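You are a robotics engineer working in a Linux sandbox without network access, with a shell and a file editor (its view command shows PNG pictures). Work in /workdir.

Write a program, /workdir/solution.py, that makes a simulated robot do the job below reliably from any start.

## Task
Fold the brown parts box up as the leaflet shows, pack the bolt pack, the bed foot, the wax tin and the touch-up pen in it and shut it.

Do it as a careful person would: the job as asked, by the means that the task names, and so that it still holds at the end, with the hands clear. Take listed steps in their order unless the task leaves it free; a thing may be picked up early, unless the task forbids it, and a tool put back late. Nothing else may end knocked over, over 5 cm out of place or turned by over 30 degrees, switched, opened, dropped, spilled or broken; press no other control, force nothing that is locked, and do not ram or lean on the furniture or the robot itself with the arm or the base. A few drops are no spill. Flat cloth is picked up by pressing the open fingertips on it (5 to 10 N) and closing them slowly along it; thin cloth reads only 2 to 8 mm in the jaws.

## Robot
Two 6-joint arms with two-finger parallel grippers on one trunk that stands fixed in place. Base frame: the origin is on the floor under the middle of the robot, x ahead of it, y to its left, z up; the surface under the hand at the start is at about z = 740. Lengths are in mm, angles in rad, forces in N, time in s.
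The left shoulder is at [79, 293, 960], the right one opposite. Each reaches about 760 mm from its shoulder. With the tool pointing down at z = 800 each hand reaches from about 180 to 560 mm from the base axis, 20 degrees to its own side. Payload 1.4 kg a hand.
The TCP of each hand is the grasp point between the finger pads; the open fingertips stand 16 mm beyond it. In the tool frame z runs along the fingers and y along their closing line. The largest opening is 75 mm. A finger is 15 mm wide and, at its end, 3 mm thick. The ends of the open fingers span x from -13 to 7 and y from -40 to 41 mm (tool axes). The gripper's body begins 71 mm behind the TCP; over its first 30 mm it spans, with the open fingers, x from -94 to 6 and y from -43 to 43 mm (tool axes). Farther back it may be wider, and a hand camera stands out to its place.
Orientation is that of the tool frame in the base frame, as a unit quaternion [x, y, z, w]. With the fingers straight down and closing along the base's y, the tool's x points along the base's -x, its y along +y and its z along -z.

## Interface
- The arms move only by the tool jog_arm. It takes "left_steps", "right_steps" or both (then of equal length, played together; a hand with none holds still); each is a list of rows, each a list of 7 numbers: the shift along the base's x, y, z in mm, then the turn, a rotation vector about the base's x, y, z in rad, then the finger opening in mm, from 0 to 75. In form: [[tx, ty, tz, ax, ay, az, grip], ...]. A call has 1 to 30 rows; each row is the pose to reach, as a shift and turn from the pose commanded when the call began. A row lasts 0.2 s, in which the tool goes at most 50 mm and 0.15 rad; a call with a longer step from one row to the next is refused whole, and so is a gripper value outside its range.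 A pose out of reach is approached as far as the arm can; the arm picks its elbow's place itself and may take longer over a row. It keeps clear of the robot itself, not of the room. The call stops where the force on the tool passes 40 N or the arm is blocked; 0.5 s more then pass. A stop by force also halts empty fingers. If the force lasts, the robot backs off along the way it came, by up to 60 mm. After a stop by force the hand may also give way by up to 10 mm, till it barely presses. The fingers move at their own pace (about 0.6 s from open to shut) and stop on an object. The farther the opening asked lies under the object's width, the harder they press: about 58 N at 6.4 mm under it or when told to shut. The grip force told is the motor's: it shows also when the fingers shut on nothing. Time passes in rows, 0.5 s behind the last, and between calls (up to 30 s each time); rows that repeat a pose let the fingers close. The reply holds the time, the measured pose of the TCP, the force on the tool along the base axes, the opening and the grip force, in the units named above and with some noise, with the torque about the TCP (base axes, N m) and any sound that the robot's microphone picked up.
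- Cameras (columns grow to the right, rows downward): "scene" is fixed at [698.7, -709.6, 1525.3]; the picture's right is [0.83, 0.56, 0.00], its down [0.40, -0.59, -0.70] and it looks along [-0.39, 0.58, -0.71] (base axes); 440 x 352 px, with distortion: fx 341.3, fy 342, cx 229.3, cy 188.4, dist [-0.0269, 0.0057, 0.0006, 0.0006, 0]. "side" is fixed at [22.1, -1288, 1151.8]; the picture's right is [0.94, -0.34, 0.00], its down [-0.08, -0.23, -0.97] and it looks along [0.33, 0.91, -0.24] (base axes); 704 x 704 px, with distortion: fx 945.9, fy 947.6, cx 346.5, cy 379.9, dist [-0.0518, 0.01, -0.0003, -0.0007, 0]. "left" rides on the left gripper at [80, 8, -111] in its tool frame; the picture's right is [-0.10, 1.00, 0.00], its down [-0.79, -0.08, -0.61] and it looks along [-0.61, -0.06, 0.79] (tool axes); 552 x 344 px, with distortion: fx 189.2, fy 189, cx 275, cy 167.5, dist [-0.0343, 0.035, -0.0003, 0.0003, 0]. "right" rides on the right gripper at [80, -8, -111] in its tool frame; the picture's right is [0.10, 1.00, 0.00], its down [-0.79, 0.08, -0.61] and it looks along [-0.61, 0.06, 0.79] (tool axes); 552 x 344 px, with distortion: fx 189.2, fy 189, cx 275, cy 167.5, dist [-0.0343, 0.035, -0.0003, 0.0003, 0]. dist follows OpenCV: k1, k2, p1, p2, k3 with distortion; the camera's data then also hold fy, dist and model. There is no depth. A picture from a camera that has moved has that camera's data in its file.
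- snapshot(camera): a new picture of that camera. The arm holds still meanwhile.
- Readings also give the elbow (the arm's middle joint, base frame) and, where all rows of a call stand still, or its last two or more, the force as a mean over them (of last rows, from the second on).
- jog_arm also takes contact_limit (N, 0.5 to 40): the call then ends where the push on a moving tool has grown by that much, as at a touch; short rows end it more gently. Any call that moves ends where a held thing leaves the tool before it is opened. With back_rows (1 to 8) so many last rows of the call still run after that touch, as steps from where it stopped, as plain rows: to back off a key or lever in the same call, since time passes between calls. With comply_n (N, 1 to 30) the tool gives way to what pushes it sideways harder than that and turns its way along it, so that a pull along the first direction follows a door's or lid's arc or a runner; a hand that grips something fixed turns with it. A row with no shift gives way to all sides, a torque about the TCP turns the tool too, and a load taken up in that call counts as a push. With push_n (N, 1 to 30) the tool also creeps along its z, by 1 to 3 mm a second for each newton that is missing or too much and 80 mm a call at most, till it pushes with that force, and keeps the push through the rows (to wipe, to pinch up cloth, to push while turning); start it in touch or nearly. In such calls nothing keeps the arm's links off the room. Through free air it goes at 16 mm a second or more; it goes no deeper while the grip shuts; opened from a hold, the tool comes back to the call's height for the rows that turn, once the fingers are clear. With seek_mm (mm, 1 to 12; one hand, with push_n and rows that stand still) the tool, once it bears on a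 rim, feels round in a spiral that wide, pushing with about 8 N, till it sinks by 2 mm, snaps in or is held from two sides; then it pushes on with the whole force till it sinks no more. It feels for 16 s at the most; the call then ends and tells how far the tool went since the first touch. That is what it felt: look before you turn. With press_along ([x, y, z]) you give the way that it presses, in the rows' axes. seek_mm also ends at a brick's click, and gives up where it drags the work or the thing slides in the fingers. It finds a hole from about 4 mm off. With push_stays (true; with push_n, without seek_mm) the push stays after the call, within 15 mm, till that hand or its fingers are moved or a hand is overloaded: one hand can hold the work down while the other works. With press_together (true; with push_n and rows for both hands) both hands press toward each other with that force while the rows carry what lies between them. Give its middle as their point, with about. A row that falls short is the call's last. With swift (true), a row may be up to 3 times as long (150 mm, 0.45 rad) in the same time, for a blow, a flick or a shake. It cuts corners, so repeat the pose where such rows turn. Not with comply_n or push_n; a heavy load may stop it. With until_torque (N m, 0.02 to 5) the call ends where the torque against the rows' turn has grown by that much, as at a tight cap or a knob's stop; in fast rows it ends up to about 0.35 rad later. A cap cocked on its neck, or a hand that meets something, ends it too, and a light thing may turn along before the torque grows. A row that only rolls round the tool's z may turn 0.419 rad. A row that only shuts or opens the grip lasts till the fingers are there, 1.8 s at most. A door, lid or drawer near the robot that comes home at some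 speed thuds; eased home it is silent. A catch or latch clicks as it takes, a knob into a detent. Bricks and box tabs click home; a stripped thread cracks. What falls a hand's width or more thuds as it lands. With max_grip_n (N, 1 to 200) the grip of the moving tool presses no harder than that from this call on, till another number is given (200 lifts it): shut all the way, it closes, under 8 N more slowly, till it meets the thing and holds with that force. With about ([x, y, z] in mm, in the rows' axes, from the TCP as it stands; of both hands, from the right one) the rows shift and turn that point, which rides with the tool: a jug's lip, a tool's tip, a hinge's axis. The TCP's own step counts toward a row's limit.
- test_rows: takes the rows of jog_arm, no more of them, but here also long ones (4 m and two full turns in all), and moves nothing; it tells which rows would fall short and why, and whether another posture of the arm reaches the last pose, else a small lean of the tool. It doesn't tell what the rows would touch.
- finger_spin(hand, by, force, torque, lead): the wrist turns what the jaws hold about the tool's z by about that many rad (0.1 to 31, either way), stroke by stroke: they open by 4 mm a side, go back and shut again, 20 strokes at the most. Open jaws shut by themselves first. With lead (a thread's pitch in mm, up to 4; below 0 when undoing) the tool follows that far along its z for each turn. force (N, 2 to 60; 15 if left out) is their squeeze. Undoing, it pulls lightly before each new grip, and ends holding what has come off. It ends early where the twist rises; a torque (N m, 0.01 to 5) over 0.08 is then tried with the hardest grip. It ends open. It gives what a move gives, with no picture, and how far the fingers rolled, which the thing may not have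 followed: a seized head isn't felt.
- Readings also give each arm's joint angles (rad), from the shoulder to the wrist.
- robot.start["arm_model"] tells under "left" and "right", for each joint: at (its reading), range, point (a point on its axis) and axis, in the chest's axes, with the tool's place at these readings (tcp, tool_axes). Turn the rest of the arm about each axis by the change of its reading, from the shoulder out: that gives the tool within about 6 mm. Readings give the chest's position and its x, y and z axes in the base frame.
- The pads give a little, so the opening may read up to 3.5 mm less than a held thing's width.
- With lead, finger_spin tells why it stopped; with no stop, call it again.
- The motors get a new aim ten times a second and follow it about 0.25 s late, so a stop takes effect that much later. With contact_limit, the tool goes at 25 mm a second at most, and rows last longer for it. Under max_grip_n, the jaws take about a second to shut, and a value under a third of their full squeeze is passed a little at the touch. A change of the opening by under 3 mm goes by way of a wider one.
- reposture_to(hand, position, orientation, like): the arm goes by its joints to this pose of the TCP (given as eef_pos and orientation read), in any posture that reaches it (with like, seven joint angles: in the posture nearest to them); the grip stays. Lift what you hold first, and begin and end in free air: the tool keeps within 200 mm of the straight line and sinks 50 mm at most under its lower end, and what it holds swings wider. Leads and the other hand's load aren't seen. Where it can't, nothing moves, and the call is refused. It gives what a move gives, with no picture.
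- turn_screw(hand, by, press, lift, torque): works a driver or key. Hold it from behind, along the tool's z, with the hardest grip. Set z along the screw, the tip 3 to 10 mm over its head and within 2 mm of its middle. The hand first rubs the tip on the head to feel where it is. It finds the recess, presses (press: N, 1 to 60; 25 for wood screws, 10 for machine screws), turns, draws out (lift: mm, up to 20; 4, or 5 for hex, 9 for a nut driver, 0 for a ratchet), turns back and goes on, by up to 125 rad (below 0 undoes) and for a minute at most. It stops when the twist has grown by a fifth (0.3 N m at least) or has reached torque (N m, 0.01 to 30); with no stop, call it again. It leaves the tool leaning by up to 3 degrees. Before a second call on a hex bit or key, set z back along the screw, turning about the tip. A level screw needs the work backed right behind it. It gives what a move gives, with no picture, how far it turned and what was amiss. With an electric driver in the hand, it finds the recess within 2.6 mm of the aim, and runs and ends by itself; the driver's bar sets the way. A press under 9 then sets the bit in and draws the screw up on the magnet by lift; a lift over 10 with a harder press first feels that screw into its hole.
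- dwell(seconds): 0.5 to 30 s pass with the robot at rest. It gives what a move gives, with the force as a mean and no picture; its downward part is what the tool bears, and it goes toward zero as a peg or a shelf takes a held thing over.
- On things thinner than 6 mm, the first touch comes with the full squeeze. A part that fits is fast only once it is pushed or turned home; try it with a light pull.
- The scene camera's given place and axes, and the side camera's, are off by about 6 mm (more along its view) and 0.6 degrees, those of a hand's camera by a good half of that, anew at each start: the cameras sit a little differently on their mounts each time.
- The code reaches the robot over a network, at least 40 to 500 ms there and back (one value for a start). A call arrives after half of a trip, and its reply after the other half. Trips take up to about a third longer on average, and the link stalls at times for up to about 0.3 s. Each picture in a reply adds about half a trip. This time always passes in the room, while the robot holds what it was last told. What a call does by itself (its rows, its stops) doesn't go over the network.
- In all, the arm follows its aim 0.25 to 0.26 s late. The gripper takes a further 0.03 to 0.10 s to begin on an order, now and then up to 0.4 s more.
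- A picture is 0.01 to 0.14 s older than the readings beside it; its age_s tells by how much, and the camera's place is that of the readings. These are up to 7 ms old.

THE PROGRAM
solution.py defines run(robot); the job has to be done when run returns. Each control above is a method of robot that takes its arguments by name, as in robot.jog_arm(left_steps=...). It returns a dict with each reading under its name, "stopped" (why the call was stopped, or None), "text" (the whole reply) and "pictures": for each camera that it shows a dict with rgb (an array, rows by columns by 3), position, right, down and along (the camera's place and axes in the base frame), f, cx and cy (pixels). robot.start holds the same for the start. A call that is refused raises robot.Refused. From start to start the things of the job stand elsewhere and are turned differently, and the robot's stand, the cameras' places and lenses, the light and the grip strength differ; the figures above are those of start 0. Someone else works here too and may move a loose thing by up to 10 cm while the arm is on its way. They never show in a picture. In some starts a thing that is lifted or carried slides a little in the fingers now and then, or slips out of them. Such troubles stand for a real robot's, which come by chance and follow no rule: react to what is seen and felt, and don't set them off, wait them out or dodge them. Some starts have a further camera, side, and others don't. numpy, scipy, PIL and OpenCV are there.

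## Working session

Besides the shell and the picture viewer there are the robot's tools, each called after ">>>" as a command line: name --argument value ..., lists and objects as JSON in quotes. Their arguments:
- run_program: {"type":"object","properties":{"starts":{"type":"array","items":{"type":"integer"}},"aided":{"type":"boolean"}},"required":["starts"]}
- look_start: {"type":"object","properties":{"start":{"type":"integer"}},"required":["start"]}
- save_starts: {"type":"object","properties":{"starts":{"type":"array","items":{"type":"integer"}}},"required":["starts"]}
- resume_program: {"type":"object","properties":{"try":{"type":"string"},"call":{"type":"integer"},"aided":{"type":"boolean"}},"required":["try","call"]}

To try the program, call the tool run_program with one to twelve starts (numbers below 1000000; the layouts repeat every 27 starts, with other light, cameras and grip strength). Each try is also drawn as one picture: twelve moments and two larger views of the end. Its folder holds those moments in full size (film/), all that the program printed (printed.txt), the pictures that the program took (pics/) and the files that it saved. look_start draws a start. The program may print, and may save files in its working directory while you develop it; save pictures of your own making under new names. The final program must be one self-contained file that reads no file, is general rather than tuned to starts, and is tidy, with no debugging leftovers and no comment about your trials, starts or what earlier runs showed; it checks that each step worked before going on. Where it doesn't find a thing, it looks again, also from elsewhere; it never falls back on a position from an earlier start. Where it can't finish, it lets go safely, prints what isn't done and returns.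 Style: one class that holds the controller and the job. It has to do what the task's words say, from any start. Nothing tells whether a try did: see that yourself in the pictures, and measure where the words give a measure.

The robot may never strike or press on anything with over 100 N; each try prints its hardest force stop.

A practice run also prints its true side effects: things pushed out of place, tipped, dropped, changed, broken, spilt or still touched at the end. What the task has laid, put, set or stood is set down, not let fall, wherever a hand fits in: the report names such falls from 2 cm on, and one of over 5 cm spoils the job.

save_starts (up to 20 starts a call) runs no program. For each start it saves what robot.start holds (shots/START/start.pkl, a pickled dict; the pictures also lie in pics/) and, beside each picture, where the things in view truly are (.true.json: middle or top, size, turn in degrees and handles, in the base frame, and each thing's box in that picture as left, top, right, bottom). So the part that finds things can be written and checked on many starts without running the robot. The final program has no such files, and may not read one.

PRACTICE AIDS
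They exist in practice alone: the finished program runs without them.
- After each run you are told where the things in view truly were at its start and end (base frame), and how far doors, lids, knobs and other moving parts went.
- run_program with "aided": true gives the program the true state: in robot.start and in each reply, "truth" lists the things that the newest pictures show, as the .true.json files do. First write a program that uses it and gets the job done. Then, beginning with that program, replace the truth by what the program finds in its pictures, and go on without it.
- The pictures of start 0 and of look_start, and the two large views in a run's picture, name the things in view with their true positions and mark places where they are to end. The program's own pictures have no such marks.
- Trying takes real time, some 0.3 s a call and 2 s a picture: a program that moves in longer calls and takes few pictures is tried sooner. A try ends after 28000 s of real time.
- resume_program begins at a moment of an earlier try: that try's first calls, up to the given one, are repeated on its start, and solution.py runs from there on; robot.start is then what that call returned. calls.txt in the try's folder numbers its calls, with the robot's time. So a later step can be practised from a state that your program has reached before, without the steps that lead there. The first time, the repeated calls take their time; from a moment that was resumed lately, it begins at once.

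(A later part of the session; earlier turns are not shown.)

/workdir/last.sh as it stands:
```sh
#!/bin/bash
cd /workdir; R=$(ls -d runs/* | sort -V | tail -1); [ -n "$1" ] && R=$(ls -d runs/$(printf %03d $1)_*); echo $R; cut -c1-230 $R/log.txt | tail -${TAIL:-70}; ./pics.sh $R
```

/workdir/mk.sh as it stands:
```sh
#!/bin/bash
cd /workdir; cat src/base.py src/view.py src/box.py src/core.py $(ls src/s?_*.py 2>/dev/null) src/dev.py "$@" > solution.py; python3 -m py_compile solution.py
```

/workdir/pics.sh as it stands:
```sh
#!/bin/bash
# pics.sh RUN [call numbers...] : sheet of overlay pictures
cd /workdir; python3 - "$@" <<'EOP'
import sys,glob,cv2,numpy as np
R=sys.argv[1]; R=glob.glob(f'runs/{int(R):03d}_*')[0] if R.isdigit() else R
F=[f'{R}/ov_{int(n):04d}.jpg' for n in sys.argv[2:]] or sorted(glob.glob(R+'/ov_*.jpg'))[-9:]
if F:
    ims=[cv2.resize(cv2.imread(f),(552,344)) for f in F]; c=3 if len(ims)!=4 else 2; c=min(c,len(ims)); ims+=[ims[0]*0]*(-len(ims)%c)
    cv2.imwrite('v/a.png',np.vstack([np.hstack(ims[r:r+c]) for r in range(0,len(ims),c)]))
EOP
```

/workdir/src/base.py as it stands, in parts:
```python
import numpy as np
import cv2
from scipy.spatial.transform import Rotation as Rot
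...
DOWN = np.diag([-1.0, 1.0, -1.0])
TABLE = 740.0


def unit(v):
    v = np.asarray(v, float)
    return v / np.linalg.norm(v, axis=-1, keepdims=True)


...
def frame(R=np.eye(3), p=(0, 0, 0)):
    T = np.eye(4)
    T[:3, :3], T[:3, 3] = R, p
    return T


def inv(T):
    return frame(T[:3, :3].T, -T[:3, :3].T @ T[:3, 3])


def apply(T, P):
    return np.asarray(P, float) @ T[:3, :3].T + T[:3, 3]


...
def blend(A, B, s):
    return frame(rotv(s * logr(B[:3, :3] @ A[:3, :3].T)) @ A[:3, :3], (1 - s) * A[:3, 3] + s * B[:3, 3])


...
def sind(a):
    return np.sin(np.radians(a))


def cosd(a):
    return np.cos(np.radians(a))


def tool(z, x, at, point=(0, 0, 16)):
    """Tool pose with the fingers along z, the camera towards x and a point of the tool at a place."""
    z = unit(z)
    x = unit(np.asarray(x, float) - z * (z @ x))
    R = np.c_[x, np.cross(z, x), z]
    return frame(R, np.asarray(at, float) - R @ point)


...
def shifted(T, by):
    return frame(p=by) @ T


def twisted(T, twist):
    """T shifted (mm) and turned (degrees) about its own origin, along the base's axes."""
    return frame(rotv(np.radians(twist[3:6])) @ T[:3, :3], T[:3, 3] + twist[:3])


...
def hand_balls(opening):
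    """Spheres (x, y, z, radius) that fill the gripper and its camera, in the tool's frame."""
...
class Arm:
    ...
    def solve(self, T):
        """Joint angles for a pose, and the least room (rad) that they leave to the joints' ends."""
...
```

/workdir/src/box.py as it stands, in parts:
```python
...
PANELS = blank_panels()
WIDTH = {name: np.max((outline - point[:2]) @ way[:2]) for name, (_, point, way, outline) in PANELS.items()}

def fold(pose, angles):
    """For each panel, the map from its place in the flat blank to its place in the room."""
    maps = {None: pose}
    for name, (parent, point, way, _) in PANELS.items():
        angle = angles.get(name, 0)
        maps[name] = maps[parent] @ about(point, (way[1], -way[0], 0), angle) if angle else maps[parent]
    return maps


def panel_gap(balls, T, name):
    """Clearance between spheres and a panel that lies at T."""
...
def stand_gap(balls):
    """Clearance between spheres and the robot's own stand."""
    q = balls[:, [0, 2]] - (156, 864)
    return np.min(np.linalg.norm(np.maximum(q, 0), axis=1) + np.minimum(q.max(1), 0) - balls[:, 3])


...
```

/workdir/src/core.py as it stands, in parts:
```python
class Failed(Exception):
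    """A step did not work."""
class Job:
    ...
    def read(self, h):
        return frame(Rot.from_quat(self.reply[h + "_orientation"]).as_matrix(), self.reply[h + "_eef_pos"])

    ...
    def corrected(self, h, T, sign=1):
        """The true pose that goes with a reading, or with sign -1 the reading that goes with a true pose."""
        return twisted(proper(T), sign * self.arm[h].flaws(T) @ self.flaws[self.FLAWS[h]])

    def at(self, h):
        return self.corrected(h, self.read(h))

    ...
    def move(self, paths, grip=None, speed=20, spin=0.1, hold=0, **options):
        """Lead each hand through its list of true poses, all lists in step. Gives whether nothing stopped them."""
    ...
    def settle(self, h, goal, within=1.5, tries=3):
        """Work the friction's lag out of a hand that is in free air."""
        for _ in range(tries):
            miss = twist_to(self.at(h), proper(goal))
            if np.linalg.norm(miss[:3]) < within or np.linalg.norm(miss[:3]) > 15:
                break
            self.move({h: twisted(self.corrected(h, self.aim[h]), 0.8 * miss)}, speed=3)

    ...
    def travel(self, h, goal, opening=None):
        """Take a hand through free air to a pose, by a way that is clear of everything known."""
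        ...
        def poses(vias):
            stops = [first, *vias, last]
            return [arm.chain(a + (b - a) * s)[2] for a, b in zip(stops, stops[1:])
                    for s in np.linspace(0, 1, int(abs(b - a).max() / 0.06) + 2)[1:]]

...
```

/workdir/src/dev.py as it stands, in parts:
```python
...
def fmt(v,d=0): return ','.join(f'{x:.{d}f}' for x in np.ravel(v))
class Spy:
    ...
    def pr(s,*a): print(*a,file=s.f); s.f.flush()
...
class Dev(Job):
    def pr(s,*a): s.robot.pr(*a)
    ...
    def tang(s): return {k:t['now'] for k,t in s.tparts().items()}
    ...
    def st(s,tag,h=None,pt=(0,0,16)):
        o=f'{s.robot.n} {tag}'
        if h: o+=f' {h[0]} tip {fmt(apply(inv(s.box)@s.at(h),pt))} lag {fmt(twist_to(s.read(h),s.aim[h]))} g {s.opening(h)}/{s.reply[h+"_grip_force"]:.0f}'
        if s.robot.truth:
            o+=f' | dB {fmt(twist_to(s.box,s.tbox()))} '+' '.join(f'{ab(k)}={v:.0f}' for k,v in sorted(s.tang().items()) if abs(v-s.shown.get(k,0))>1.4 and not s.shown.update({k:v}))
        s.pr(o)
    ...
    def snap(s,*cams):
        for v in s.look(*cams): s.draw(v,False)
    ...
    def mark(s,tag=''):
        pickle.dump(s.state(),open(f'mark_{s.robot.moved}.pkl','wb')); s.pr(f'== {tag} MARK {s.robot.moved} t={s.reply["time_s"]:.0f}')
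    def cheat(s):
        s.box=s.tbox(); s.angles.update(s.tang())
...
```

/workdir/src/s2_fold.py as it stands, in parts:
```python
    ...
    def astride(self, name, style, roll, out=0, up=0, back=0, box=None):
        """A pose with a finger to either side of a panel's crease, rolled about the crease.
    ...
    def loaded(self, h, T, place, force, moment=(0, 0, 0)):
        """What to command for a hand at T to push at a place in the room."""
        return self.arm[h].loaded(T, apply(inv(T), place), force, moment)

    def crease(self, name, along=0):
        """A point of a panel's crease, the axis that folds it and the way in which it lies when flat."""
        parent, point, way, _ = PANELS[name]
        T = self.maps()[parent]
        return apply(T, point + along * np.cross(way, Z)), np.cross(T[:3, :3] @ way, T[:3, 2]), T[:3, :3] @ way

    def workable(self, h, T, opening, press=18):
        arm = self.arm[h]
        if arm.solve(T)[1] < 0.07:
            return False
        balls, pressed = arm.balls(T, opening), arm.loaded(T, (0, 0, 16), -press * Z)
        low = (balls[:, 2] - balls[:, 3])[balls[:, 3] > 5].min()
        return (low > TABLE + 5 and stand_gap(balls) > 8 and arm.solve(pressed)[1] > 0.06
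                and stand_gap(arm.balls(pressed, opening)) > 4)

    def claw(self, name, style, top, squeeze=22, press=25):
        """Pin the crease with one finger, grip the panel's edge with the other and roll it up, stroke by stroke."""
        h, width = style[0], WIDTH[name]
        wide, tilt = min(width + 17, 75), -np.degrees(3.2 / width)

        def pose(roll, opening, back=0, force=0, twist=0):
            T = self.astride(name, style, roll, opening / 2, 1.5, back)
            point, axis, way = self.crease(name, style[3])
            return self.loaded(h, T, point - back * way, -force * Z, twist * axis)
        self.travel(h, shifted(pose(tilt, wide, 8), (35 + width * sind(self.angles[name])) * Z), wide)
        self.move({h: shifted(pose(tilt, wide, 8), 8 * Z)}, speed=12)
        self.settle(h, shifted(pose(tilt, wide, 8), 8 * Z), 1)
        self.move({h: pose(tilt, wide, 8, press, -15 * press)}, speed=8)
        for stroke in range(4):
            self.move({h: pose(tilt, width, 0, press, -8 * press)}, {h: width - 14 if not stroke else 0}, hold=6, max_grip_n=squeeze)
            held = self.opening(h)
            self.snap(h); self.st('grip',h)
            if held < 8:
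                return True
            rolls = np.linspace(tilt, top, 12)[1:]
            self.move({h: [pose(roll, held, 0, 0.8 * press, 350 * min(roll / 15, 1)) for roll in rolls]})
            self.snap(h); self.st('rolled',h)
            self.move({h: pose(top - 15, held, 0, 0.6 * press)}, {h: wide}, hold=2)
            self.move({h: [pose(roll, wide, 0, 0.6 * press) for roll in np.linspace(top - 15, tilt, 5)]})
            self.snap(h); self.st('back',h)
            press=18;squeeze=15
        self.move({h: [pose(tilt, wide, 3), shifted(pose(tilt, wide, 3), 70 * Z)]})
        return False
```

View /workdir/v/a.png

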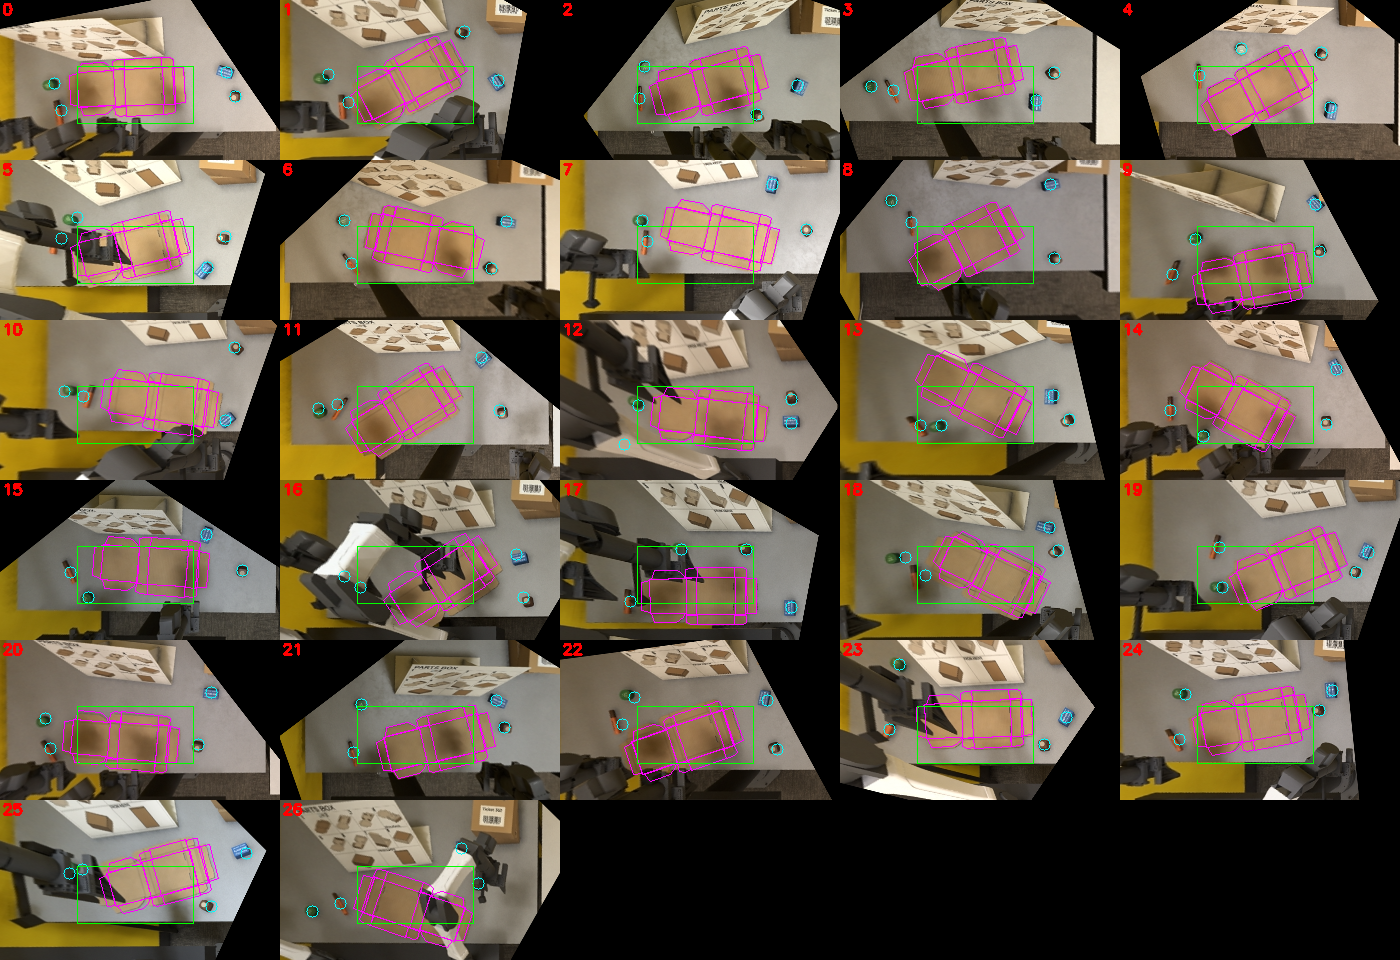

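```bash
cd /workdir; python3 - <<'E'
s=open('src/s2_fold.py').read()
s=s[:s.index("    def claw(")]
s+='''    def stroke(self, name, style, top, goal):
        """Pin the card behind a crease with one finger, catch the panel's edge with the other and roll it over."""
        h, width, start = style[0], WIDTH[name], max(self.angles[name], 0)
        flat = start < 6
        back = 8 if flat else min(64 - width * cosd(start), width - 8)
        span = back + width * cosd(start)
        wide, tilt = min(span + 14, 75), -np.degrees(3.2 / span) if flat else 0
        depth = width * sind(start)
        point, axis, way = self.crease(name, style[3])

        def pose(roll, opening, press=0, twist=0, behind=back):
            T = self.astride(name, style, roll, opening / 2, 1.5, behind)
            return self.loaded(h, T, point - behind * way, -press * Z, twist * axis)

        def rolled(roll):
            """The opening and the panel's angle while its edge keeps its place on the finger."""
            angle = roll + np.degrees(np.arcsin(min((depth + back * sind(roll)) / width, 1)))
            return back * cosd(roll) + width * cosd(angle - roll) + 1.5 * sind(angle - roll), angle
        down = pose(tilt, wide, behind=back + 3)
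        self.travel(h, withdrawn(down, 35 + depth), wide)
        self.move({h: withdrawn(down, 8)}, speed=12)
        self.settle(h, withdrawn(down, 8), 1)
        self.move({h: pose(tilt, wide, PRESS, -300 * flat, back + 3)}, speed=8)
        self.move({h: pose(tilt, span, PRESS, -150 * flat)}, {h: rolled(top)[0] - 8 * flat - 3}, hold=6, max_grip_n=17 if flat else 12)
        self.snap(h); self.st(f'grip {span:.0f}',h)
        rolls = [roll for roll in np.linspace(tilt, top, 14)[1:] if rolled(roll)[1] <= goal]
        self.move({h: [pose(roll, opening, PRESS, CREASE * min((angle - start) / 15, 1) * (1 + back * cosd(angle) / width))
                       for roll, (opening, angle) in zip(rolls, map(rolled, rolls))]})
        roll, (opening, angle) = rolls[-1], rolled(rolls[-1])
        self.snap(h); self.st(f'rolled {opening:.0f} {angle:.0f}',h)
        if angle - roll > 80 and back > width - 12 and angle < goal - 5:
            reach = back * sind(roll) + 2
            x, z = back + reach * cosd(goal), reach * sind(goal)
            roll, opening = np.degrees(np.arctan2(z, x)), np.hypot(x, z)
            self.move({h: pose(roll, opening, PRESS)}, {h: opening}, hold=4, max_grip_n=25)
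            self.snap(h); self.st(f'creased {opening:.0f}',h)
        self.move({h: withdrawn(pose(roll, opening), 4)}, {h: min(opening + 20, 75)}, speed=30, hold=1)
        self.move({h: shifted(withdrawn(pose(roll, opening), 30), 25 * Z + 15 * way)}, {h: 75})
        self.move({h: withdrawn(pose(15, 60), 85)})

    def fingertip(self, h, place, lean=(0.25, -0.3), camera=(-1, 0.6)):
        """A pose with the shut fingers' tip at a place; y counts towards the hand's own side."""
        own = (1, 1 if h == "left" else -1, 1)
        return tool(np.multiply([*lean, -1], own), np.multiply([*camera, 0], own), place)

    def slide(self, goal, spots):
        """Push the box over the table with a fingertip of each hand pressed on it."""
        def tips(box, up=0):
            return {h: self.fingertip(h, apply(box, (*spot, 3 + up))) for h, spot in spots.items()}

        def pressed(poses, drag):
            return {h: self.arm[h].loaded(T, (0, 0, 16), drag.get(h, 0) - 7 * Z) for h, T in poses.items()}
        for h, T in tips(self.box, 70).items():
            self.travel(h, T, 0)
        self.move(tips(self.box, 6))
        first, last = tips(self.box), tips(goal)
        self.move(pressed(first, {}), speed=6)
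        grips = {h: apply(inv(self.box) @ self.at(h), (0, 0, 16)) for h in spots}
        drag = {h: np.clip(last[h][:3, 3] - first[h][:3, 3], -60, 60) for h in spots}
        drag = {h: 3 * d / (np.linalg.norm(d) + 3) for h, d in drag.items()}
        turn = goal @ inv(self.box)
        path = [pressed(tips(blend(self.box, goal, s)), drag) for s in np.linspace(0.1, 1, 10)]
        self.move({h: [poses[h] for poses in path] for h in spots}, speed=15)
        for _ in range(4):
            miss = {h: (apply(goal, grips[h]) - apply(self.at(h), (0, 0, 16))) * (1, 1, 0) for h in spots}
            self.pr('miss',*miss.values())
            if max(map(np.linalg.norm, miss.values())) < 4:
                break
            self.move({h: shifted(self.corrected(h, self.aim[h]), miss[h]) for h in spots}, speed=5)
        self.move({h: shifted(self.at(h), 3 * Z) for h in spots})
        self.box = goal
        self.move(tips(goal, 70))
'''
open('src/s2_fold.py','w').write(s)
s=open('src/base.py').read()
s=s.replace('def twisted(','''def withdrawn(T, by):
    return shifted(T, -by * T[:3, 2])


def twisted(''').replace("TABLE = 740.0\n","TABLE = 740.0\nPRESS = 18.0  # N that pin the card to the table\nCREASE = 340.0  # N mm that bend a long crease\n")
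open('src/base.py','w').write(s)
E
cat > x5.py <<'E'
RESUME=(28,73)
def main(j):
    h='right'
    j.slide(frame(p=(385,-60,740)),{'left':(-20,250),'right':(0,-160)}); j.snap(h); j.st('slid'); j.cheat()
    j.travel('left',j.fingertip('left',(330,300,860)),75); j.mark()
    name='side+'
    for k in range(4):
        j.stroke(name,(h,1,-30,0),50,160); j.snap(h); j.st('off'); j.cheat(); j.mark()
        if j.angles[name]>80: break
    j.stroke('side-',(h,-1,25,0),45,160); j.snap(h); j.st('off'); j.cheat(); j.mark()
E
./mk.sh x5.py
```

```text
(no output)
```

>>> resume_program --try "028_start0" --call 73 --aided true

```text
start 0: the program ran to its end; ended at 254 s after 82 calls; force stops 2, the hardest at 40 N; side effects: none; picture: runs/029_start0/film.png
truly, at the start (base frame, mm): brown parts box middle [466.0, -21.0, 741.0], turned 3.0 degrees; bolt pack middle [540.0, -431.0, 751.0], turned -109.0 degrees; brown parts box inside top [466.0, -19.0, 743.0], turned 3.0 degrees; bed foot middle [419.0, -475.0, 751.0], turned 164.0 degrees; wax tin middle [484.0, 426.0, 750.0], turned 46.0 degrees; touch-up pen middle [347.0, 391.0, 749.0], turned 100.0 degrees; brown parts box left front ear middle [354.0, -148.0, 741.0], turned to -0.0 degrees (shut 90.0, open 0.0); brown parts box left lid wing middle [348.0, 217.0, 741.0], turned to 0.0 degrees (shut 90.0, open 0.0); brown parts box left back ear middle [344.0, 96.0, 741.0], turned to 0.0 degrees (shut 90.0, open 0.0); brown parts box lid middle [456.0, 219.0, 741.0], turned to 0.0 degrees (shut 90.0, open 0.0); brown parts box wall top middle [473.0, -172.0, 741.0], turned to -0.0 degrees (shut 90.0, open 0.0); brown parts box inner wall middle [474.0, -200.0, 741.0], turned to 0.0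 degrees (shut 90.0, open 0.0); brown parts box front wall middle [471.0, -143.0, 741.0], turned to -0.0 degrees (shut 90.0, open 0.0); brown parts box back wall middle [461.0, 102.0, 741.0], turned to -0.0 degrees (shut 90.0, open 0.0); brown parts box left side middle [349.0, -26.0, 741.0], turned to 0.0 degrees (shut 90.0, open 0.0); brown parts box lid flap middle [451.0, 331.0, 741.0], turned to 0.0 degrees (shut 90.0, open 0.0)
truly, at the end (base frame, mm): brown parts box middle [370.0, -51.0, 741.0], turned -5.0 degrees; bolt pack middle [540.0, -431.0, 751.0], turned -109.0 degrees; brown parts box inside top [371.0, -50.0, 743.0], turned -5.0 degrees; bed foot middle [419.0, -475.0, 751.0], turned 164.0 degrees; wax tin middle [484.0, 426.0, 750.0], turned 46.0 degrees; touch-up pen middle [347.0, 391.0, 749.0], turned 100.0 degrees; brown parts box left side middle [274.0, -44.0, 767.0], turned to 78.0 degrees (shut 90.0, open 0.0); brown parts box left front ear middle [264.0, -166.0, 766.0], turned to -1.2 degrees (shut 90.0, open 0.0); brown parts box front wall middle [361.0, -173.0, 742.0], turned to 0.3 degrees (shut 90.0, open 0.0); brown parts box wall top middle [358.0, -202.0, 742.0], turned to -0.1 degrees (shut 90.0, open 0.0); brown parts box lid flap middle [398.0, 299.0, 742.0], turned to 0.1 degrees (shut 90.0, open 0.0); brown parts box inner wall middle [356.0, -230.0, 742.0], turned to 0.1 degrees (shut 90.0, open 0.0); brown parts box left lid wing middle [283.0, 199.0, 742.0], turned to 0.2 degrees (shut 90.0, open 0.0); brown parts box left back ear middle [283.0, 78.0, 766.0], turned to -1.2 degrees (shut 90.0, open 0.0); brown parts box right side middle [474.0, -59.0, 764.0], turned to 60.3 degrees (shut 90.0, open 0.0); brown parts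 box lid middle [389.0, 187.0, 741.0], turned to 0.0 degrees (shut 90.0, open 0.0)
truly, parts that move: brown parts box left front ear turns from 90 (shut) to 0 (open) degrees: -0 at the start, -7.1 to -0 on the way, -1.2 at the end; brown parts box left lid wing turns from 90 (shut) to 0 (open) degrees: 0 at the start, 0 to 0.2 on the way, 0.2 at the end; brown parts box left back ear turns from 90 (shut) to 0 (open) degrees: 0 at the start, -7.1 to 0.1 on the way, -1.2 at the end; brown parts box lid turns from 90 (shut) to 0 (open) degrees: 0 at the start, -0.3 to 0.1 on the way, 0 at the end; brown parts box wall top turns from 90 (shut) to 0 (open) degrees: -0 at the start, -0.1 to -0 on the way, -0.1 at the end; brown parts box inner wall turns from 90 (shut) to 0 (open) degrees: 0 at the start, 0 to 0.2 on the way, 0.1 at the end; brown parts box front wall turns from 90 (shut) to 0 (open) degrees: -0 at the start, -0 to 0.8 on the way, 0.3 at the end; brown parts box back wall turns from 90 (shut) to 0 (open) degrees: -0 at the start, -1.1 to 0.1 on the way, -0 at the end
```

```bash
cd /workdir; ./last.sh
```

```text
runs/029_start0
miss [-7.6 -1.5  0. ] [-10.6  -3.9   0. ]
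miss [-0.4  1.7 -0. ] [0.7 0.  0. ]
82 slid | dB 7,2,0,0,0,-1 
==  MARK 83 t=146
91 grip 60 r tip 118,-8,3 lag -37,-28,-64,-8,7,-0 g 55.6/11 | dB 4,-0,-1,-0,0,0 
  !! 92 ['stopped in row 13 (right hand): the arm was blocked (hand on something outside); the commanded pose is now the measured one']
93 rolled 56 57 r tip 105,-8,27 lag 0,0,0,0,0,0 g 46.0/0 | dB 3,-0,-1,0,0,-0 s+=5 s-=72
97 off | dB -1,-0,-1,0,0,-1 
==  MARK 96 t=167
105 grip 59 r tip 122,0,4 lag -42,-35,-64,-9,7,-1 g 53.5/10 | dB 7,-1,0,-0,0,0 
  !! 106 ['stopped in row 13 (right hand): the arm was blocked (hand on something outside); the commanded pose is now the measured one']
107 rolled 56 62 r tip 109,1,30 lag 0,0,0,0,0,0 g 44.2/0 | dB 5,-1,0,0,0,-0 s+=25
111 off | dB 1,-2,0,0,0,-1 
==  MARK 110 t=188
119 grip 64 r tip 105,-6,4 lag -34,-30,-59,-8,4,0 g 66.5/9 | dB 3,0,0,-0,0,0 
  !! 120 ['stopped in row 13 (right hand): the arm was blocked (hand on something outside); the commanded pose is now the measured one']
121 rolled 50 94 r tip 100,-6,29 lag 0,0,0,0,0,0 g 46.7/0 | dB -3,1,0,0,0,-1 s+=38
125 off | dB -9,1,0,0,0,-2 
==  MARK 124 t=209
133 grip 64 r tip 97,-10,3 lag -32,-28,-56,-8,3,0 g 45.0/5 | dB 4,-0,0,0,0,0 s+=61
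  !! 134 ['stopped in row 13 (right hand): the arm was blocked (hand on something outside); the commanded pose is now the measured one']
135 rolled 30 125 r tip 89,-6,24 lag 0,0,0,0,0,0 g 27.6/3 | dB -4,1,0,-0,0,0 s+=104
139 off | dB -21,5,0,0,0,-2 s+=61
==  MARK 138 t=231
147 grip 60 r tip -75,-10,-0 lag -53,-42,-26,-8,10,-1 g 46.0/14 | dB 4,4,0,0,0,-0 s-=91
149 rolled 32 135 r tip -62,-5,16 lag 24,-13,-59,-3,-14,5 g 27.2/0 | dB 4,4,0,0,0,-0 s-=133
151 creased 17 r tip -67,-6,12 lag 36,-14,-57,-3,-16,5 g 16.0/0 | dB 4,4,0,0,0,-0 be-=-7 fe-=-7 s-=138
155 off | dB 9,2,0,0,0,1 be-=-1 fe-=-1 s-=78
==  MARK 154 t=254
```

```bash
cd /workdir; ./pics.sh 29 91 93 107 121 133 135 147 149 151; python3 - <<'E'
import cv2,glob,numpy as np
a=cv2.imread('/workdir/v/a.png'); print(sorted(glob.glob('/workdir/runs/029_start0/film/*')))
E
```

```text
['/workdir/runs/029_start0/film/00_56s.png', '/workdir/runs/029_start0/film/01_68s.png', '/workdir/runs/029_start0/film/02_81s.png', '/workdir/runs/029_start0/film/03_93s.png', '/workdir/runs/029_start0/film/04_106s.png', '/workdir/runs/029_start0/film/05_122s.png', '/workdir/runs/029_start0/film/06_150s.png', '/workdir/runs/029_start0/film/07_167s.png', '/workdir/runs/029_start0/film/08_188s.png', '/workdir/runs/029_start0/film/09_211s.png', '/workdir/runs/029_start0/film/10_241s.png', '/workdir/runs/029_start0/film/11_254s.png']
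```

View /workdir/v/a.png

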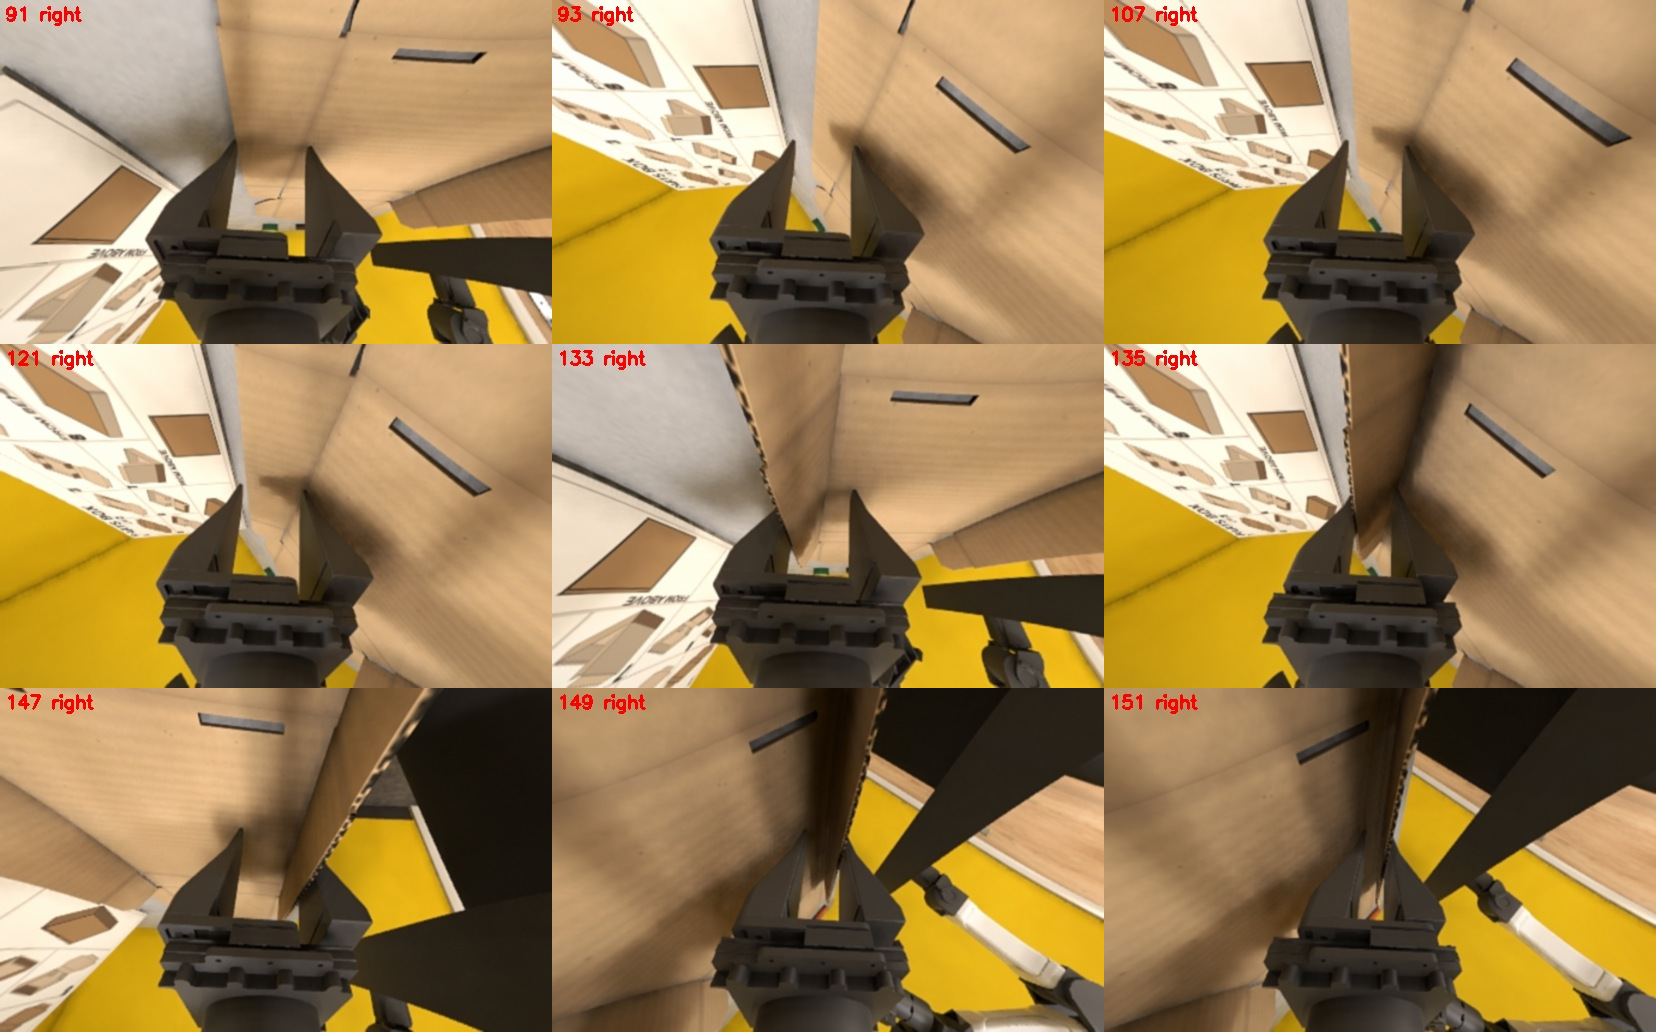

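```bash
cd /workdir
python3 - <<'E'
s=open('src/s2_fold.py').read()
a=s.index("    def workable("); b=s.index("    def fingertip(")
new='''    def workable(self, h, T, opening, maps, force, touched=()):
        """Whether an arm can stand at a pose and push with a force, with nothing but its fingers near the card."""
        arm = self.arm[h]
        if arm.solve(T)[1] < 0.07:
            return False
        balls, pressed = arm.balls(T, opening), arm.loaded(T, (0, 0, 16), force)
        bulk = balls[balls[:, 3] > 5]
        if np.min(bulk[:, 2] - bulk[:, 3]) < TABLE + 5 or stand_gap(balls) < 8 or arm.solve(pressed)[1] < 0.06:
            return False
        return stand_gap(arm.balls(pressed, opening)) > 4 and all(
            panel_gap(bulk, maps[name], name).min() > 3 for name in PANELS if name not in touched)

    def best_style(self, name, hands, fits, low, high):
        """The style in which a hand can roll about a crease farthest, and the ends of that roll."""
        options = []
        for style in product(hands, (1, -1), (0, -15, 15, -30, 30, -45, 45), PLACES.get(name, (0, -45, 45))):
            ends = [list(takewhile(lambda roll: fits(style, roll), rolls))
                    for rolls in (np.linspace(10, low, 5), np.linspace(10, high, 9))]
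            if all(ends):
                lo, hi = ends[0][-1], ends[1][-1]
                options.append((hi - 2 * lo - abs(style[2]) / 6 - abs(style[3]) / 30, style, lo, hi))
        if not options:
            raise Failed(f"no hand can reach the {name}")
        return max(options)[1:]

    def pry(self, name, hands):
        """Pin the card behind a crease with one finger, catch the panel's edge with the other and roll it up."""
        width, start = WIDTH[name], max(self.angles[name], 0)
        flat, depth = start < 6, width * sind(start)
        back = 10 if flat else 18
        span = back + width * cosd(start)
        wide, tilt = min(span + 14, 75), -np.degrees(3.2 / span) if flat else 0

        def rolled(roll):
            """The opening and the panel's angle while its edge keeps its place on the finger."""
            angle = roll + np.degrees(np.arcsin(min((depth + back * sind(roll)) / width, 1)))
            return back * cosd(roll) + width * cosd(angle - roll), angle

        def fits(style, roll):
            T = self.astride(name, style, roll, span / 2, 1.5, back)
            maps = self.maps(**{name: rolled(roll)[1]})
            return (self.workable(style[0], T, wide, maps, -PRESS * Z, [name])
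                    and self.arm[style[0]].solve(withdrawn(T, 60))[1] > 0.06)

        def pose(roll, opening, press=0, twist=0, behind=back):
            T = self.astride(name, style, roll, opening / 2, 1.5, behind)
            return self.loaded(h, T, point - behind * way, -press * Z, twist * axis)
        style, lo, top = self.best_style(name, hands, fits, tilt, 40)
        self.pr('pry',name,style,lo,top)
        h, (point, axis, way) = style[0], self.crease(name, style[3])
        down = pose(tilt, wide, behind=back + 3)
        self.travel(h, withdrawn(down, 35 + depth), wide)
        self.move({h: withdrawn(down, 8)}, speed=12)
        self.settle(h, withdrawn(down, 8), 1)
        self.move({h: pose(tilt, wide, PRESS, -300 * flat, back + 3)}, speed=8)
        self.move({h: pose(tilt, span, PRESS, -150 * flat)}, {h: rolled(top)[0] - 14}, hold=6, max_grip_n=19 if flat else 12)
        self.snap(h); self.st(f'grip {span:.0f}',h)
        rolls = np.linspace(tilt, top, 9)[1:]
        self.move({h: [pose(roll, opening, PRESS, CREASE * min((angle - start) / 15, 1) * (1 + back * cosd(angle) / width))
                       for roll, (opening, angle) in zip(rolls, map(rolled, rolls))]})
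        self.snap(h); self.st(f'rolled {fmt(rolled(top))}',h)
        self.move({h: pose(top - 10, 65, 6)}, {h: 75}, hold=1)
        self.move({h: [pose(15, 75, behind=back - 6), withdrawn(pose(15, 75, behind=back - 6), 60)]})

    def bend(self, name, hands, goal=140):
        """Pinch a panel that stands up a little and turn it far over its crease, since it will spring back."""
        width, start = WIDTH[name], self.angles[name]

        def fits(style, roll):
            T = self.astride(name, style, roll, 0, width - 28)
            return (self.workable(style[0], T, 3, self.maps(**{name: roll + 90}), -8 * Z, [name])
                    and (roll > 10 or self.arm[style[0]].solve(withdrawn(T, 55))[1] > 0.06))
        style, lo, hi = self.best_style(name, hands, fits, np.clip(start - 90, -30, -10), goal - 90)
        self.pr('bend',name,style,lo,hi)
        h, (point, axis, _) = style[0], self.crease(name, style[3])
        skew = lo + 90 - start
        inner, outer = 20 * sind(skew) - 12, width * sind(skew) + 12
        up = max(width * cosd(skew) - 28, (3 - outer * sind(lo)) / cosd(lo))
        around = self.astride(name, style, lo, (inner + outer) / 2, up)
        self.travel(h, withdrawn(around, 55), outer - inner)
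        self.move({h: around}, speed=12)
        self.settle(h, around)
        held = width * (1 - cosd(skew)) + up
        self.move({h: self.astride(name, style, lo, 0, held)}, {h: 0}, speed=6, hold=2, max_grip_n=200)
        self.snap(h); self.st('pinched',h)
        self.move({h: [self.loaded(h, self.astride(name, style, roll, 0, held), point, -3 * Z, CREASE * axis)
                       for roll in np.linspace(lo + 10, hi, 12)]})
        self.snap(h); self.st('bent',h)
        rest = max(SET * (hi + 90) - 90, lo)
        self.move({h: [self.astride(name, style, roll, 0, held) for roll in np.linspace(hi, rest, 10)]})
        self.move({h: withdrawn(self.astride(name, style, rest, 0, held), 3)}, {h: 30}, hold=1)
        self.move({h: withdrawn(self.astride(name, style, rest, 0, held), 55)})

    def pin(self, h, spot, lean=(0.2, -0.5), camera=(-1, 0.8), press=20):
        """Hold the box down with a fingertip."""
        T = self.fingertip(h, apply(self.box, (*spot, 5)), lean, camera)
        self.travel(h, withdrawn(T, 80), 0)
        self.move({h: withdrawn(T, 5)})
        self.move({h: self.arm[h].loaded(T, (0, 0, 16), -press * Z)}, speed=8)

    def unpin(self, h):
        T = self.at(h)
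        self.move({h: [T, withdrawn(T, 80)]})

    def touching(self, name, R, spot, angles, opening=0):
        """The pose, turned as R, in which the fingers touch a panel from outside with their tip over a spot of it."""
        panel = self.maps(**angles)[name]
        balls = hand_balls(opening)
        T = frame(R, apply(panel, (*spot, -50)) - R @ (0, 0, 16))
        for _ in range(6):
            T = shifted(T, panel[:3, 2] * panel_gap(np.c_[apply(T, balls[:, :3]), balls[:, 3]], panel, name).min())
        return T

'''
s=s[:a]+new+s[b:]
open('src/s2_fold.py','w').write(s)
s=open('src/base.py').read()
s=s.replace("import numpy as np\n","from itertools import product, takewhile\n\nimport numpy as np\n").replace("CREASE = 340.0","SET = 0.55  # the share of a bend that a crease keeps\nCREASE = 340.0")
open('src/base.py','w').write(s)
s=open('src/box.py').read()
s=s.replace("\n\n\ndef fold(",'\nPLACES = {"wing-": (12, -15, 40), "wing+": (-12, 15, -40)}\n\n\ndef fold(')
open('src/box.py','w').write(s)
E
cat > x6.py <<'E'
RESUME=(29,154)
def chk(j,h,tag='off'):
    j.snap(h); j.st(tag); j.cheat(); j.mark()
def main(j):
    j.slide(frame(p=(385,-60,740)),{'left':(-20,250),'right':(0,-160)}); chk(j,'right')
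    j.travel('left',j.fingertip('left',(330,300,860)),75)
    j.bend('side+',['right']); chk(j,'right')
    j.travel('right',j.fingertip('right',(330,-300,860)),75)
    h='left'; name='wing+'
    for k in range(3):
        j.pry(name,[h]); chk(j,h)
        if j.angles[name]>38: break
    j.bend(name,[h]); chk(j,h)
    j.pin('right',(0,40))
    R=j.fingertip(h,(0,0,0),(0.1,0),(0,1))[:3,:3]
    def P(a,f):
        T=j.touching(name,R,(87+34,255),{name:a}); return j.arm[h].loaded(T,(0,0,16),f*j.maps(**{name:a})[name][:3,2])
    a=j.angles[name]-20; j.travel(h,withdrawn(P(a,0),40),0); j.move({h:P(a,0)}); a+=20
    for b in (120,140,155,170):
        j.move({h:[P(t,8) for t in np.linspace(a,b,5)]},speed=10); a=b; j.snap(h); j.st(f'push {b}',h)
    j.move({h:[P(t,0) for t in np.linspace(a,70,8)]+[withdrawn(P(70,0),50)]}); j.unpin('right'); chk(j,h)
E
./mk.sh x6.py
```

```text
(no output)
```

>>> resume_program --try "029_start0" --call 154 --aided true

```text
start 0: the program ran to its end; ended at 361 s after 63 calls; force stops 2, the hardest at 40 N; side effects: none; picture: runs/030_start0/film.png
truly, at the start (base frame, mm): brown parts box middle [466.0, -21.0, 741.0], turned 3.0 degrees; bolt pack middle [540.0, -431.0, 751.0], turned -109.0 degrees; brown parts box inside top [466.0, -19.0, 743.0], turned 3.0 degrees; bed foot middle [419.0, -475.0, 751.0], turned 164.0 degrees; wax tin middle [484.0, 426.0, 750.0], turned 46.0 degrees; touch-up pen middle [347.0, 391.0, 749.0], turned 100.0 degrees; brown parts box left front ear middle [354.0, -148.0, 741.0], turned to -0.0 degrees (shut 90.0, open 0.0); brown parts box left lid wing middle [348.0, 217.0, 741.0], turned to 0.0 degrees (shut 90.0, open 0.0); brown parts box left back ear middle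 [344.0, 96.0, 741.0], turned to 0.0 degrees (shut 90.0, open 0.0); brown parts box lid middle [456.0, 219.0, 741.0], turned to 0.0 degrees (shut 90.0, open 0.0); brown parts box wall top middle [473.0, -172.0, 741.0], turned to -0.0 degrees (shut 90.0, open 0.0); brown parts box inner wall middle [474.0, -200.0, 741.0], turned to 0.0 degrees (shut 90.0, open 0.0); brown parts box front wall middle [471.0, -143.0, 741.0], turned to -0.0 degrees (shut 90.0, open 0.0); brown parts box back wall middle [461.0, 102.0, 741.0], turned to -0.0 degrees (shut 90.0, open 0.0); brown parts box left side middle [349.0, -26.0, 741.0], turned to 0.0 degrees (shut 90.0, open 0.0); brown parts box lid flap middle [451.0, 331.0, 741.0], turned to 0.0 degrees (shut 90.0, open 0.0)
truly, at the end (base frame, mm): brown parts box middle [381.0, -58.0, 742.0], turned 1.0 degrees; bolt pack middle [540.0, -431.0, 751.0], turned -109.0 degrees; brown parts box inside top [381.0, -56.0, 743.0], turned 1.0 degrees; bed foot middle [419.0, -475.0, 751.0], turned 164.0 degrees; wax tin middle [484.0, 426.0, 750.0], turned 46.0 degrees; touch-up pen middle [347.0, 391.0, 749.0], turned 100.0 degrees; brown parts box right lid wing middle [483.0, 186.0, 751.0], turned to 28.2 degrees (shut 90.0, open 0.0); brown parts box lid middle [379.0, 182.0, 741.0], turned to 0.1 degrees (shut 90.0, open 0.0); brown parts box right back ear middle [480.0, 65.0, 766.0], turned to -1.1 degrees (shut 90.0, open 0.0); brown parts box lid flap middle [378.0, 294.0, 742.0], turned to 0.2 degrees (shut 90.0, open 0.0); brown parts box inner wall middle [383.0, -237.0, 742.0], turned to 0.1 degrees (shut 90.0, open 0.0); brown parts box left front ear middle [284.0, -181.0, 766.0], turned to -1.1 degrees (shut 90.0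, open 0.0); brown parts box wall top middle [382.0, -209.0, 742.0], turned to -0.1 degrees (shut 90.0, open 0.0); brown parts box back wall middle [380.0, 65.0, 742.0], turned to -0.1 degrees (shut 90.0, open 0.0); brown parts box front wall middle [382.0, -180.0, 742.0], turned to 0.0 degrees (shut 90.0, open 0.0); brown parts box left lid wing middle [272.0, 184.0, 742.0], turned to 0.3 degrees (shut 90.0, open 0.0)
truly, parts that move: brown parts box left front ear turns from 90 (shut) to 0 (open) degrees: -0 at the start, -7.1 to -0 on the way, -1.1 at the end; brown parts box left lid wing turns from 90 (shut) to 0 (open) degrees: 0 at the start, 0 to 0.3 on the way, 0.3 at the end; brown parts box left back ear turns from 90 (shut) to 0 (open) degrees: 0 at the start, -7.1 to 0 on the way, -1.2 at the end; brown parts box lid turns from 90 (shut) to 0 (open) degrees: 0 at the start, -0.1 to 0.1 on the way, 0.1 at the end; brown parts box wall top turns from 90 (shut) to 0 (open) degrees: -0 at the start, -0.2 to -0 on the way, -0.1 at the end; brown parts box inner wall turns from 90 (shut) to 0 (open) degrees: 0 at the start, 0 to 0.4 on the way, 0.1 at the end; brown parts box front wall turns from 90 (shut) to 0 (open) degrees: -0 at the start, -0.2 to 0.3 on the way, 0 at the end; brown parts box back wall turns from 90 (shut) to 0 (open) degrees: -0 at the start, -0.1 to 0.1 on the way, -0.1 at the end
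```

```bash
cd /workdir; ./last.sh
```

```text
runs/030_start0
  !! 157 ['stopped in row 4 (right hand): the force on the tool passed its limit at 40 N (the readings are from after the stop); the commande']
miss [-4.6 -3.4 -0. ] [12.7 -2.7  0. ]
miss [-3.4  1.2 -0. ] [0.1 1.8 0. ]
163 off | dB 1,1,0,-0,0,-1 
==  MARK 162 t=270
bend side+ ('right', 1, -45, 45) -19.775000000000002 50.0
170 pinched r tip 101,-44,28 lag -1,-1,0,-1,-0,0 g 2.1/58 | dB 2,2,0,0,-0,0 s+=69 s-=78
172 bent r tip 71,-45,20 lag -9,-6,-14,-2,2,0 g 2.1/58 | dB 1,3,-1,0,-0,-0 be+=-3 fe+=-3 s+=138
176 off | dB -1,4,0,1,-0,0 be+=-1 fe+=-1 s+=72
==  MARK 175 t=293
pry wing+ ('left', 1, 0, -12) -3.427054255497398 40.0
186 grip 53 l tip 106,256,-3 lag -25,13,-46,4,4,0 g 48.0/14 | dB 1,-0,0,-0,0,-0 
  !! 187 ['stopped in row 8 (left hand): the arm was blocked (hand on something outside); the commanded pose is now the measured one']
188 rolled 51,49 l tip 103,255,18 lag 0,0,0,0,0,0 g 36.4/0 | dB -1,1,-0,-0,0,-0 
191 off | dB -3,-0,-0,-0,0,0 
==  MARK 190 t=322
pry wing+ ('left', 1, 0, -12) -3.4270754759482203 40.0
199 grip 53 l tip 106,253,-3 lag -24,15,-45,5,4,1 g 49.4/16 | dB 3,-0,0,-0,0,-0 
201 rolled 51,49 l tip 91,253,8 lag -86,24,-60,7,18,-1 g 36.2/0 | dB 2,0,0,-0,0,-0 w+=7
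204 off | dB 1,-1,-0,0,-0,0 
==  MARK 203 t=342
pry wing+ ('left', 1, 0, -12) 0.0 40.0
212 grip 61 l tip 93,254,-2 lag -17,15,-41,5,2,0 g 65.7/15 | dB 0,0,0,-0,0,-0 
  !! 213 ['stopped in row 8 (left hand): the force on the tool passed its limit at 40 N (the readings are from after the stop); the commanded']
214 rolled 54,63 l tip 88,253,17 lag 0,0,0,0,0,0 g 46.3/0 | dB -1,-0,0,-0,-0,1 w+=28
217 off | dB -2,-1,0,-0,0,1 
==  MARK 216 t=361
bend wing+ ('left', -1, 45, 15) -20.0 50.0
Traceback (most recent call last):
  File "solution.py", line 996, in run
    try: main(j)
  File "solution.py", line 1011, in main
    j.bend(name,[h]); chk(j,h)
  File "solution.py", line 845, in bend
    self.travel(h, withdrawn(around, 55), outer - inner)
  File "solution.py", line 657, in travel
    raise Failed(f"the {h} hand cannot reach far enough")
<run_path>.Failed: the left hand cannot reach far enough
```

```bash
cd /workdir; cat > x7.py <<'E'
RESUME=(29,83)
def trial(j,name,style,back,N,press,top,rows,floor=14):
    width=WIDTH[name]; span=back+width; wide=min(span+14,75); tilt=-np.degrees(3.2/span)
    h,(point,axis,way)=style[0],j.crease(name,style[3])
    def pose(roll,opening,press=0,twist=0,behind=back):
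        T=j.astride(name,style,roll,opening/2,1.5,behind)
        return j.loaded(h,T,point-behind*way,press*unit(0.4*T[:3,2]-Z),twist*axis)
    down=pose(tilt,wide,behind=back+7)
    j.travel(h,withdrawn(down,35),wide); j.move({h:withdrawn(down,8)},speed=12); j.settle(h,withdrawn(down,8),1)
    j.move({h:pose(tilt,wide,press,-17*press,back+7)},speed=8)
    j.move({h:pose(tilt,span,press,-10*press)},{h:width-floor},hold=6,max_grip_n=N)
    G=lambda: f'{j.opening(h)-width:.1f}/{j.reply[h+"_grip_force"]:.0f}'
    o=G()
    j.move({h:[pose(r,span,press,CREASE*min(r/15,1)) for r in np.linspace(tilt,top,rows+1)[1:]]},spin=.145); j.snap(h); o+=f' -> {G()} ang {j.tang().get(name)}'
    j.move({h:pose(top-10,65,6)},{h:75},hold=1); j.move({h:[pose(15,75,behind=back-6),withdrawn(pose(15,75,behind=back-6),60)]}); j.snap(h); a0=j.angles[name]; j.cheat()
    j.pr(j.robot.n,name,f'from {a0} back {back} N {N} press {press} rows {rows}:',o,'rest',j.angles[name])
    if j.angles[name]>2:
        T=j.astride(name,style,0,width*.7,1.5); j.move({h:withdrawn(T,50)},{h:0}); j.move({h:j.loaded(h,T,T[:3,3],-12*Z)},speed=12); j.move({h:withdrawn(T,60)}); j.snap(h); j.cheat()
def main(j):
    j.travel('right',j.fingertip('right',(330,-300,860)),75)
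    S=[('wing+',('left',1,0,-12)),('wing-',('left',1,0,12)),('flap',('left',-1,0,0))]
    k=0
    for a in [(0,25,15,30,5),(0,200,15,30,5,4),(0,15,12,30,5),(0,15,12,30,12),(0,25,15,30,5),(0,200,15,30,5,4),(6,200,15,30,5,2),(6,15,15,30,5),(6,25,15,30,5),(-3,25,12,30,5),(0,40,12,30,5),(0,25,8,30,5)]:
        trial(j,*S[k%3],*a); k+=1
E
./mk.sh x7.py
```

```text
(no output)
```

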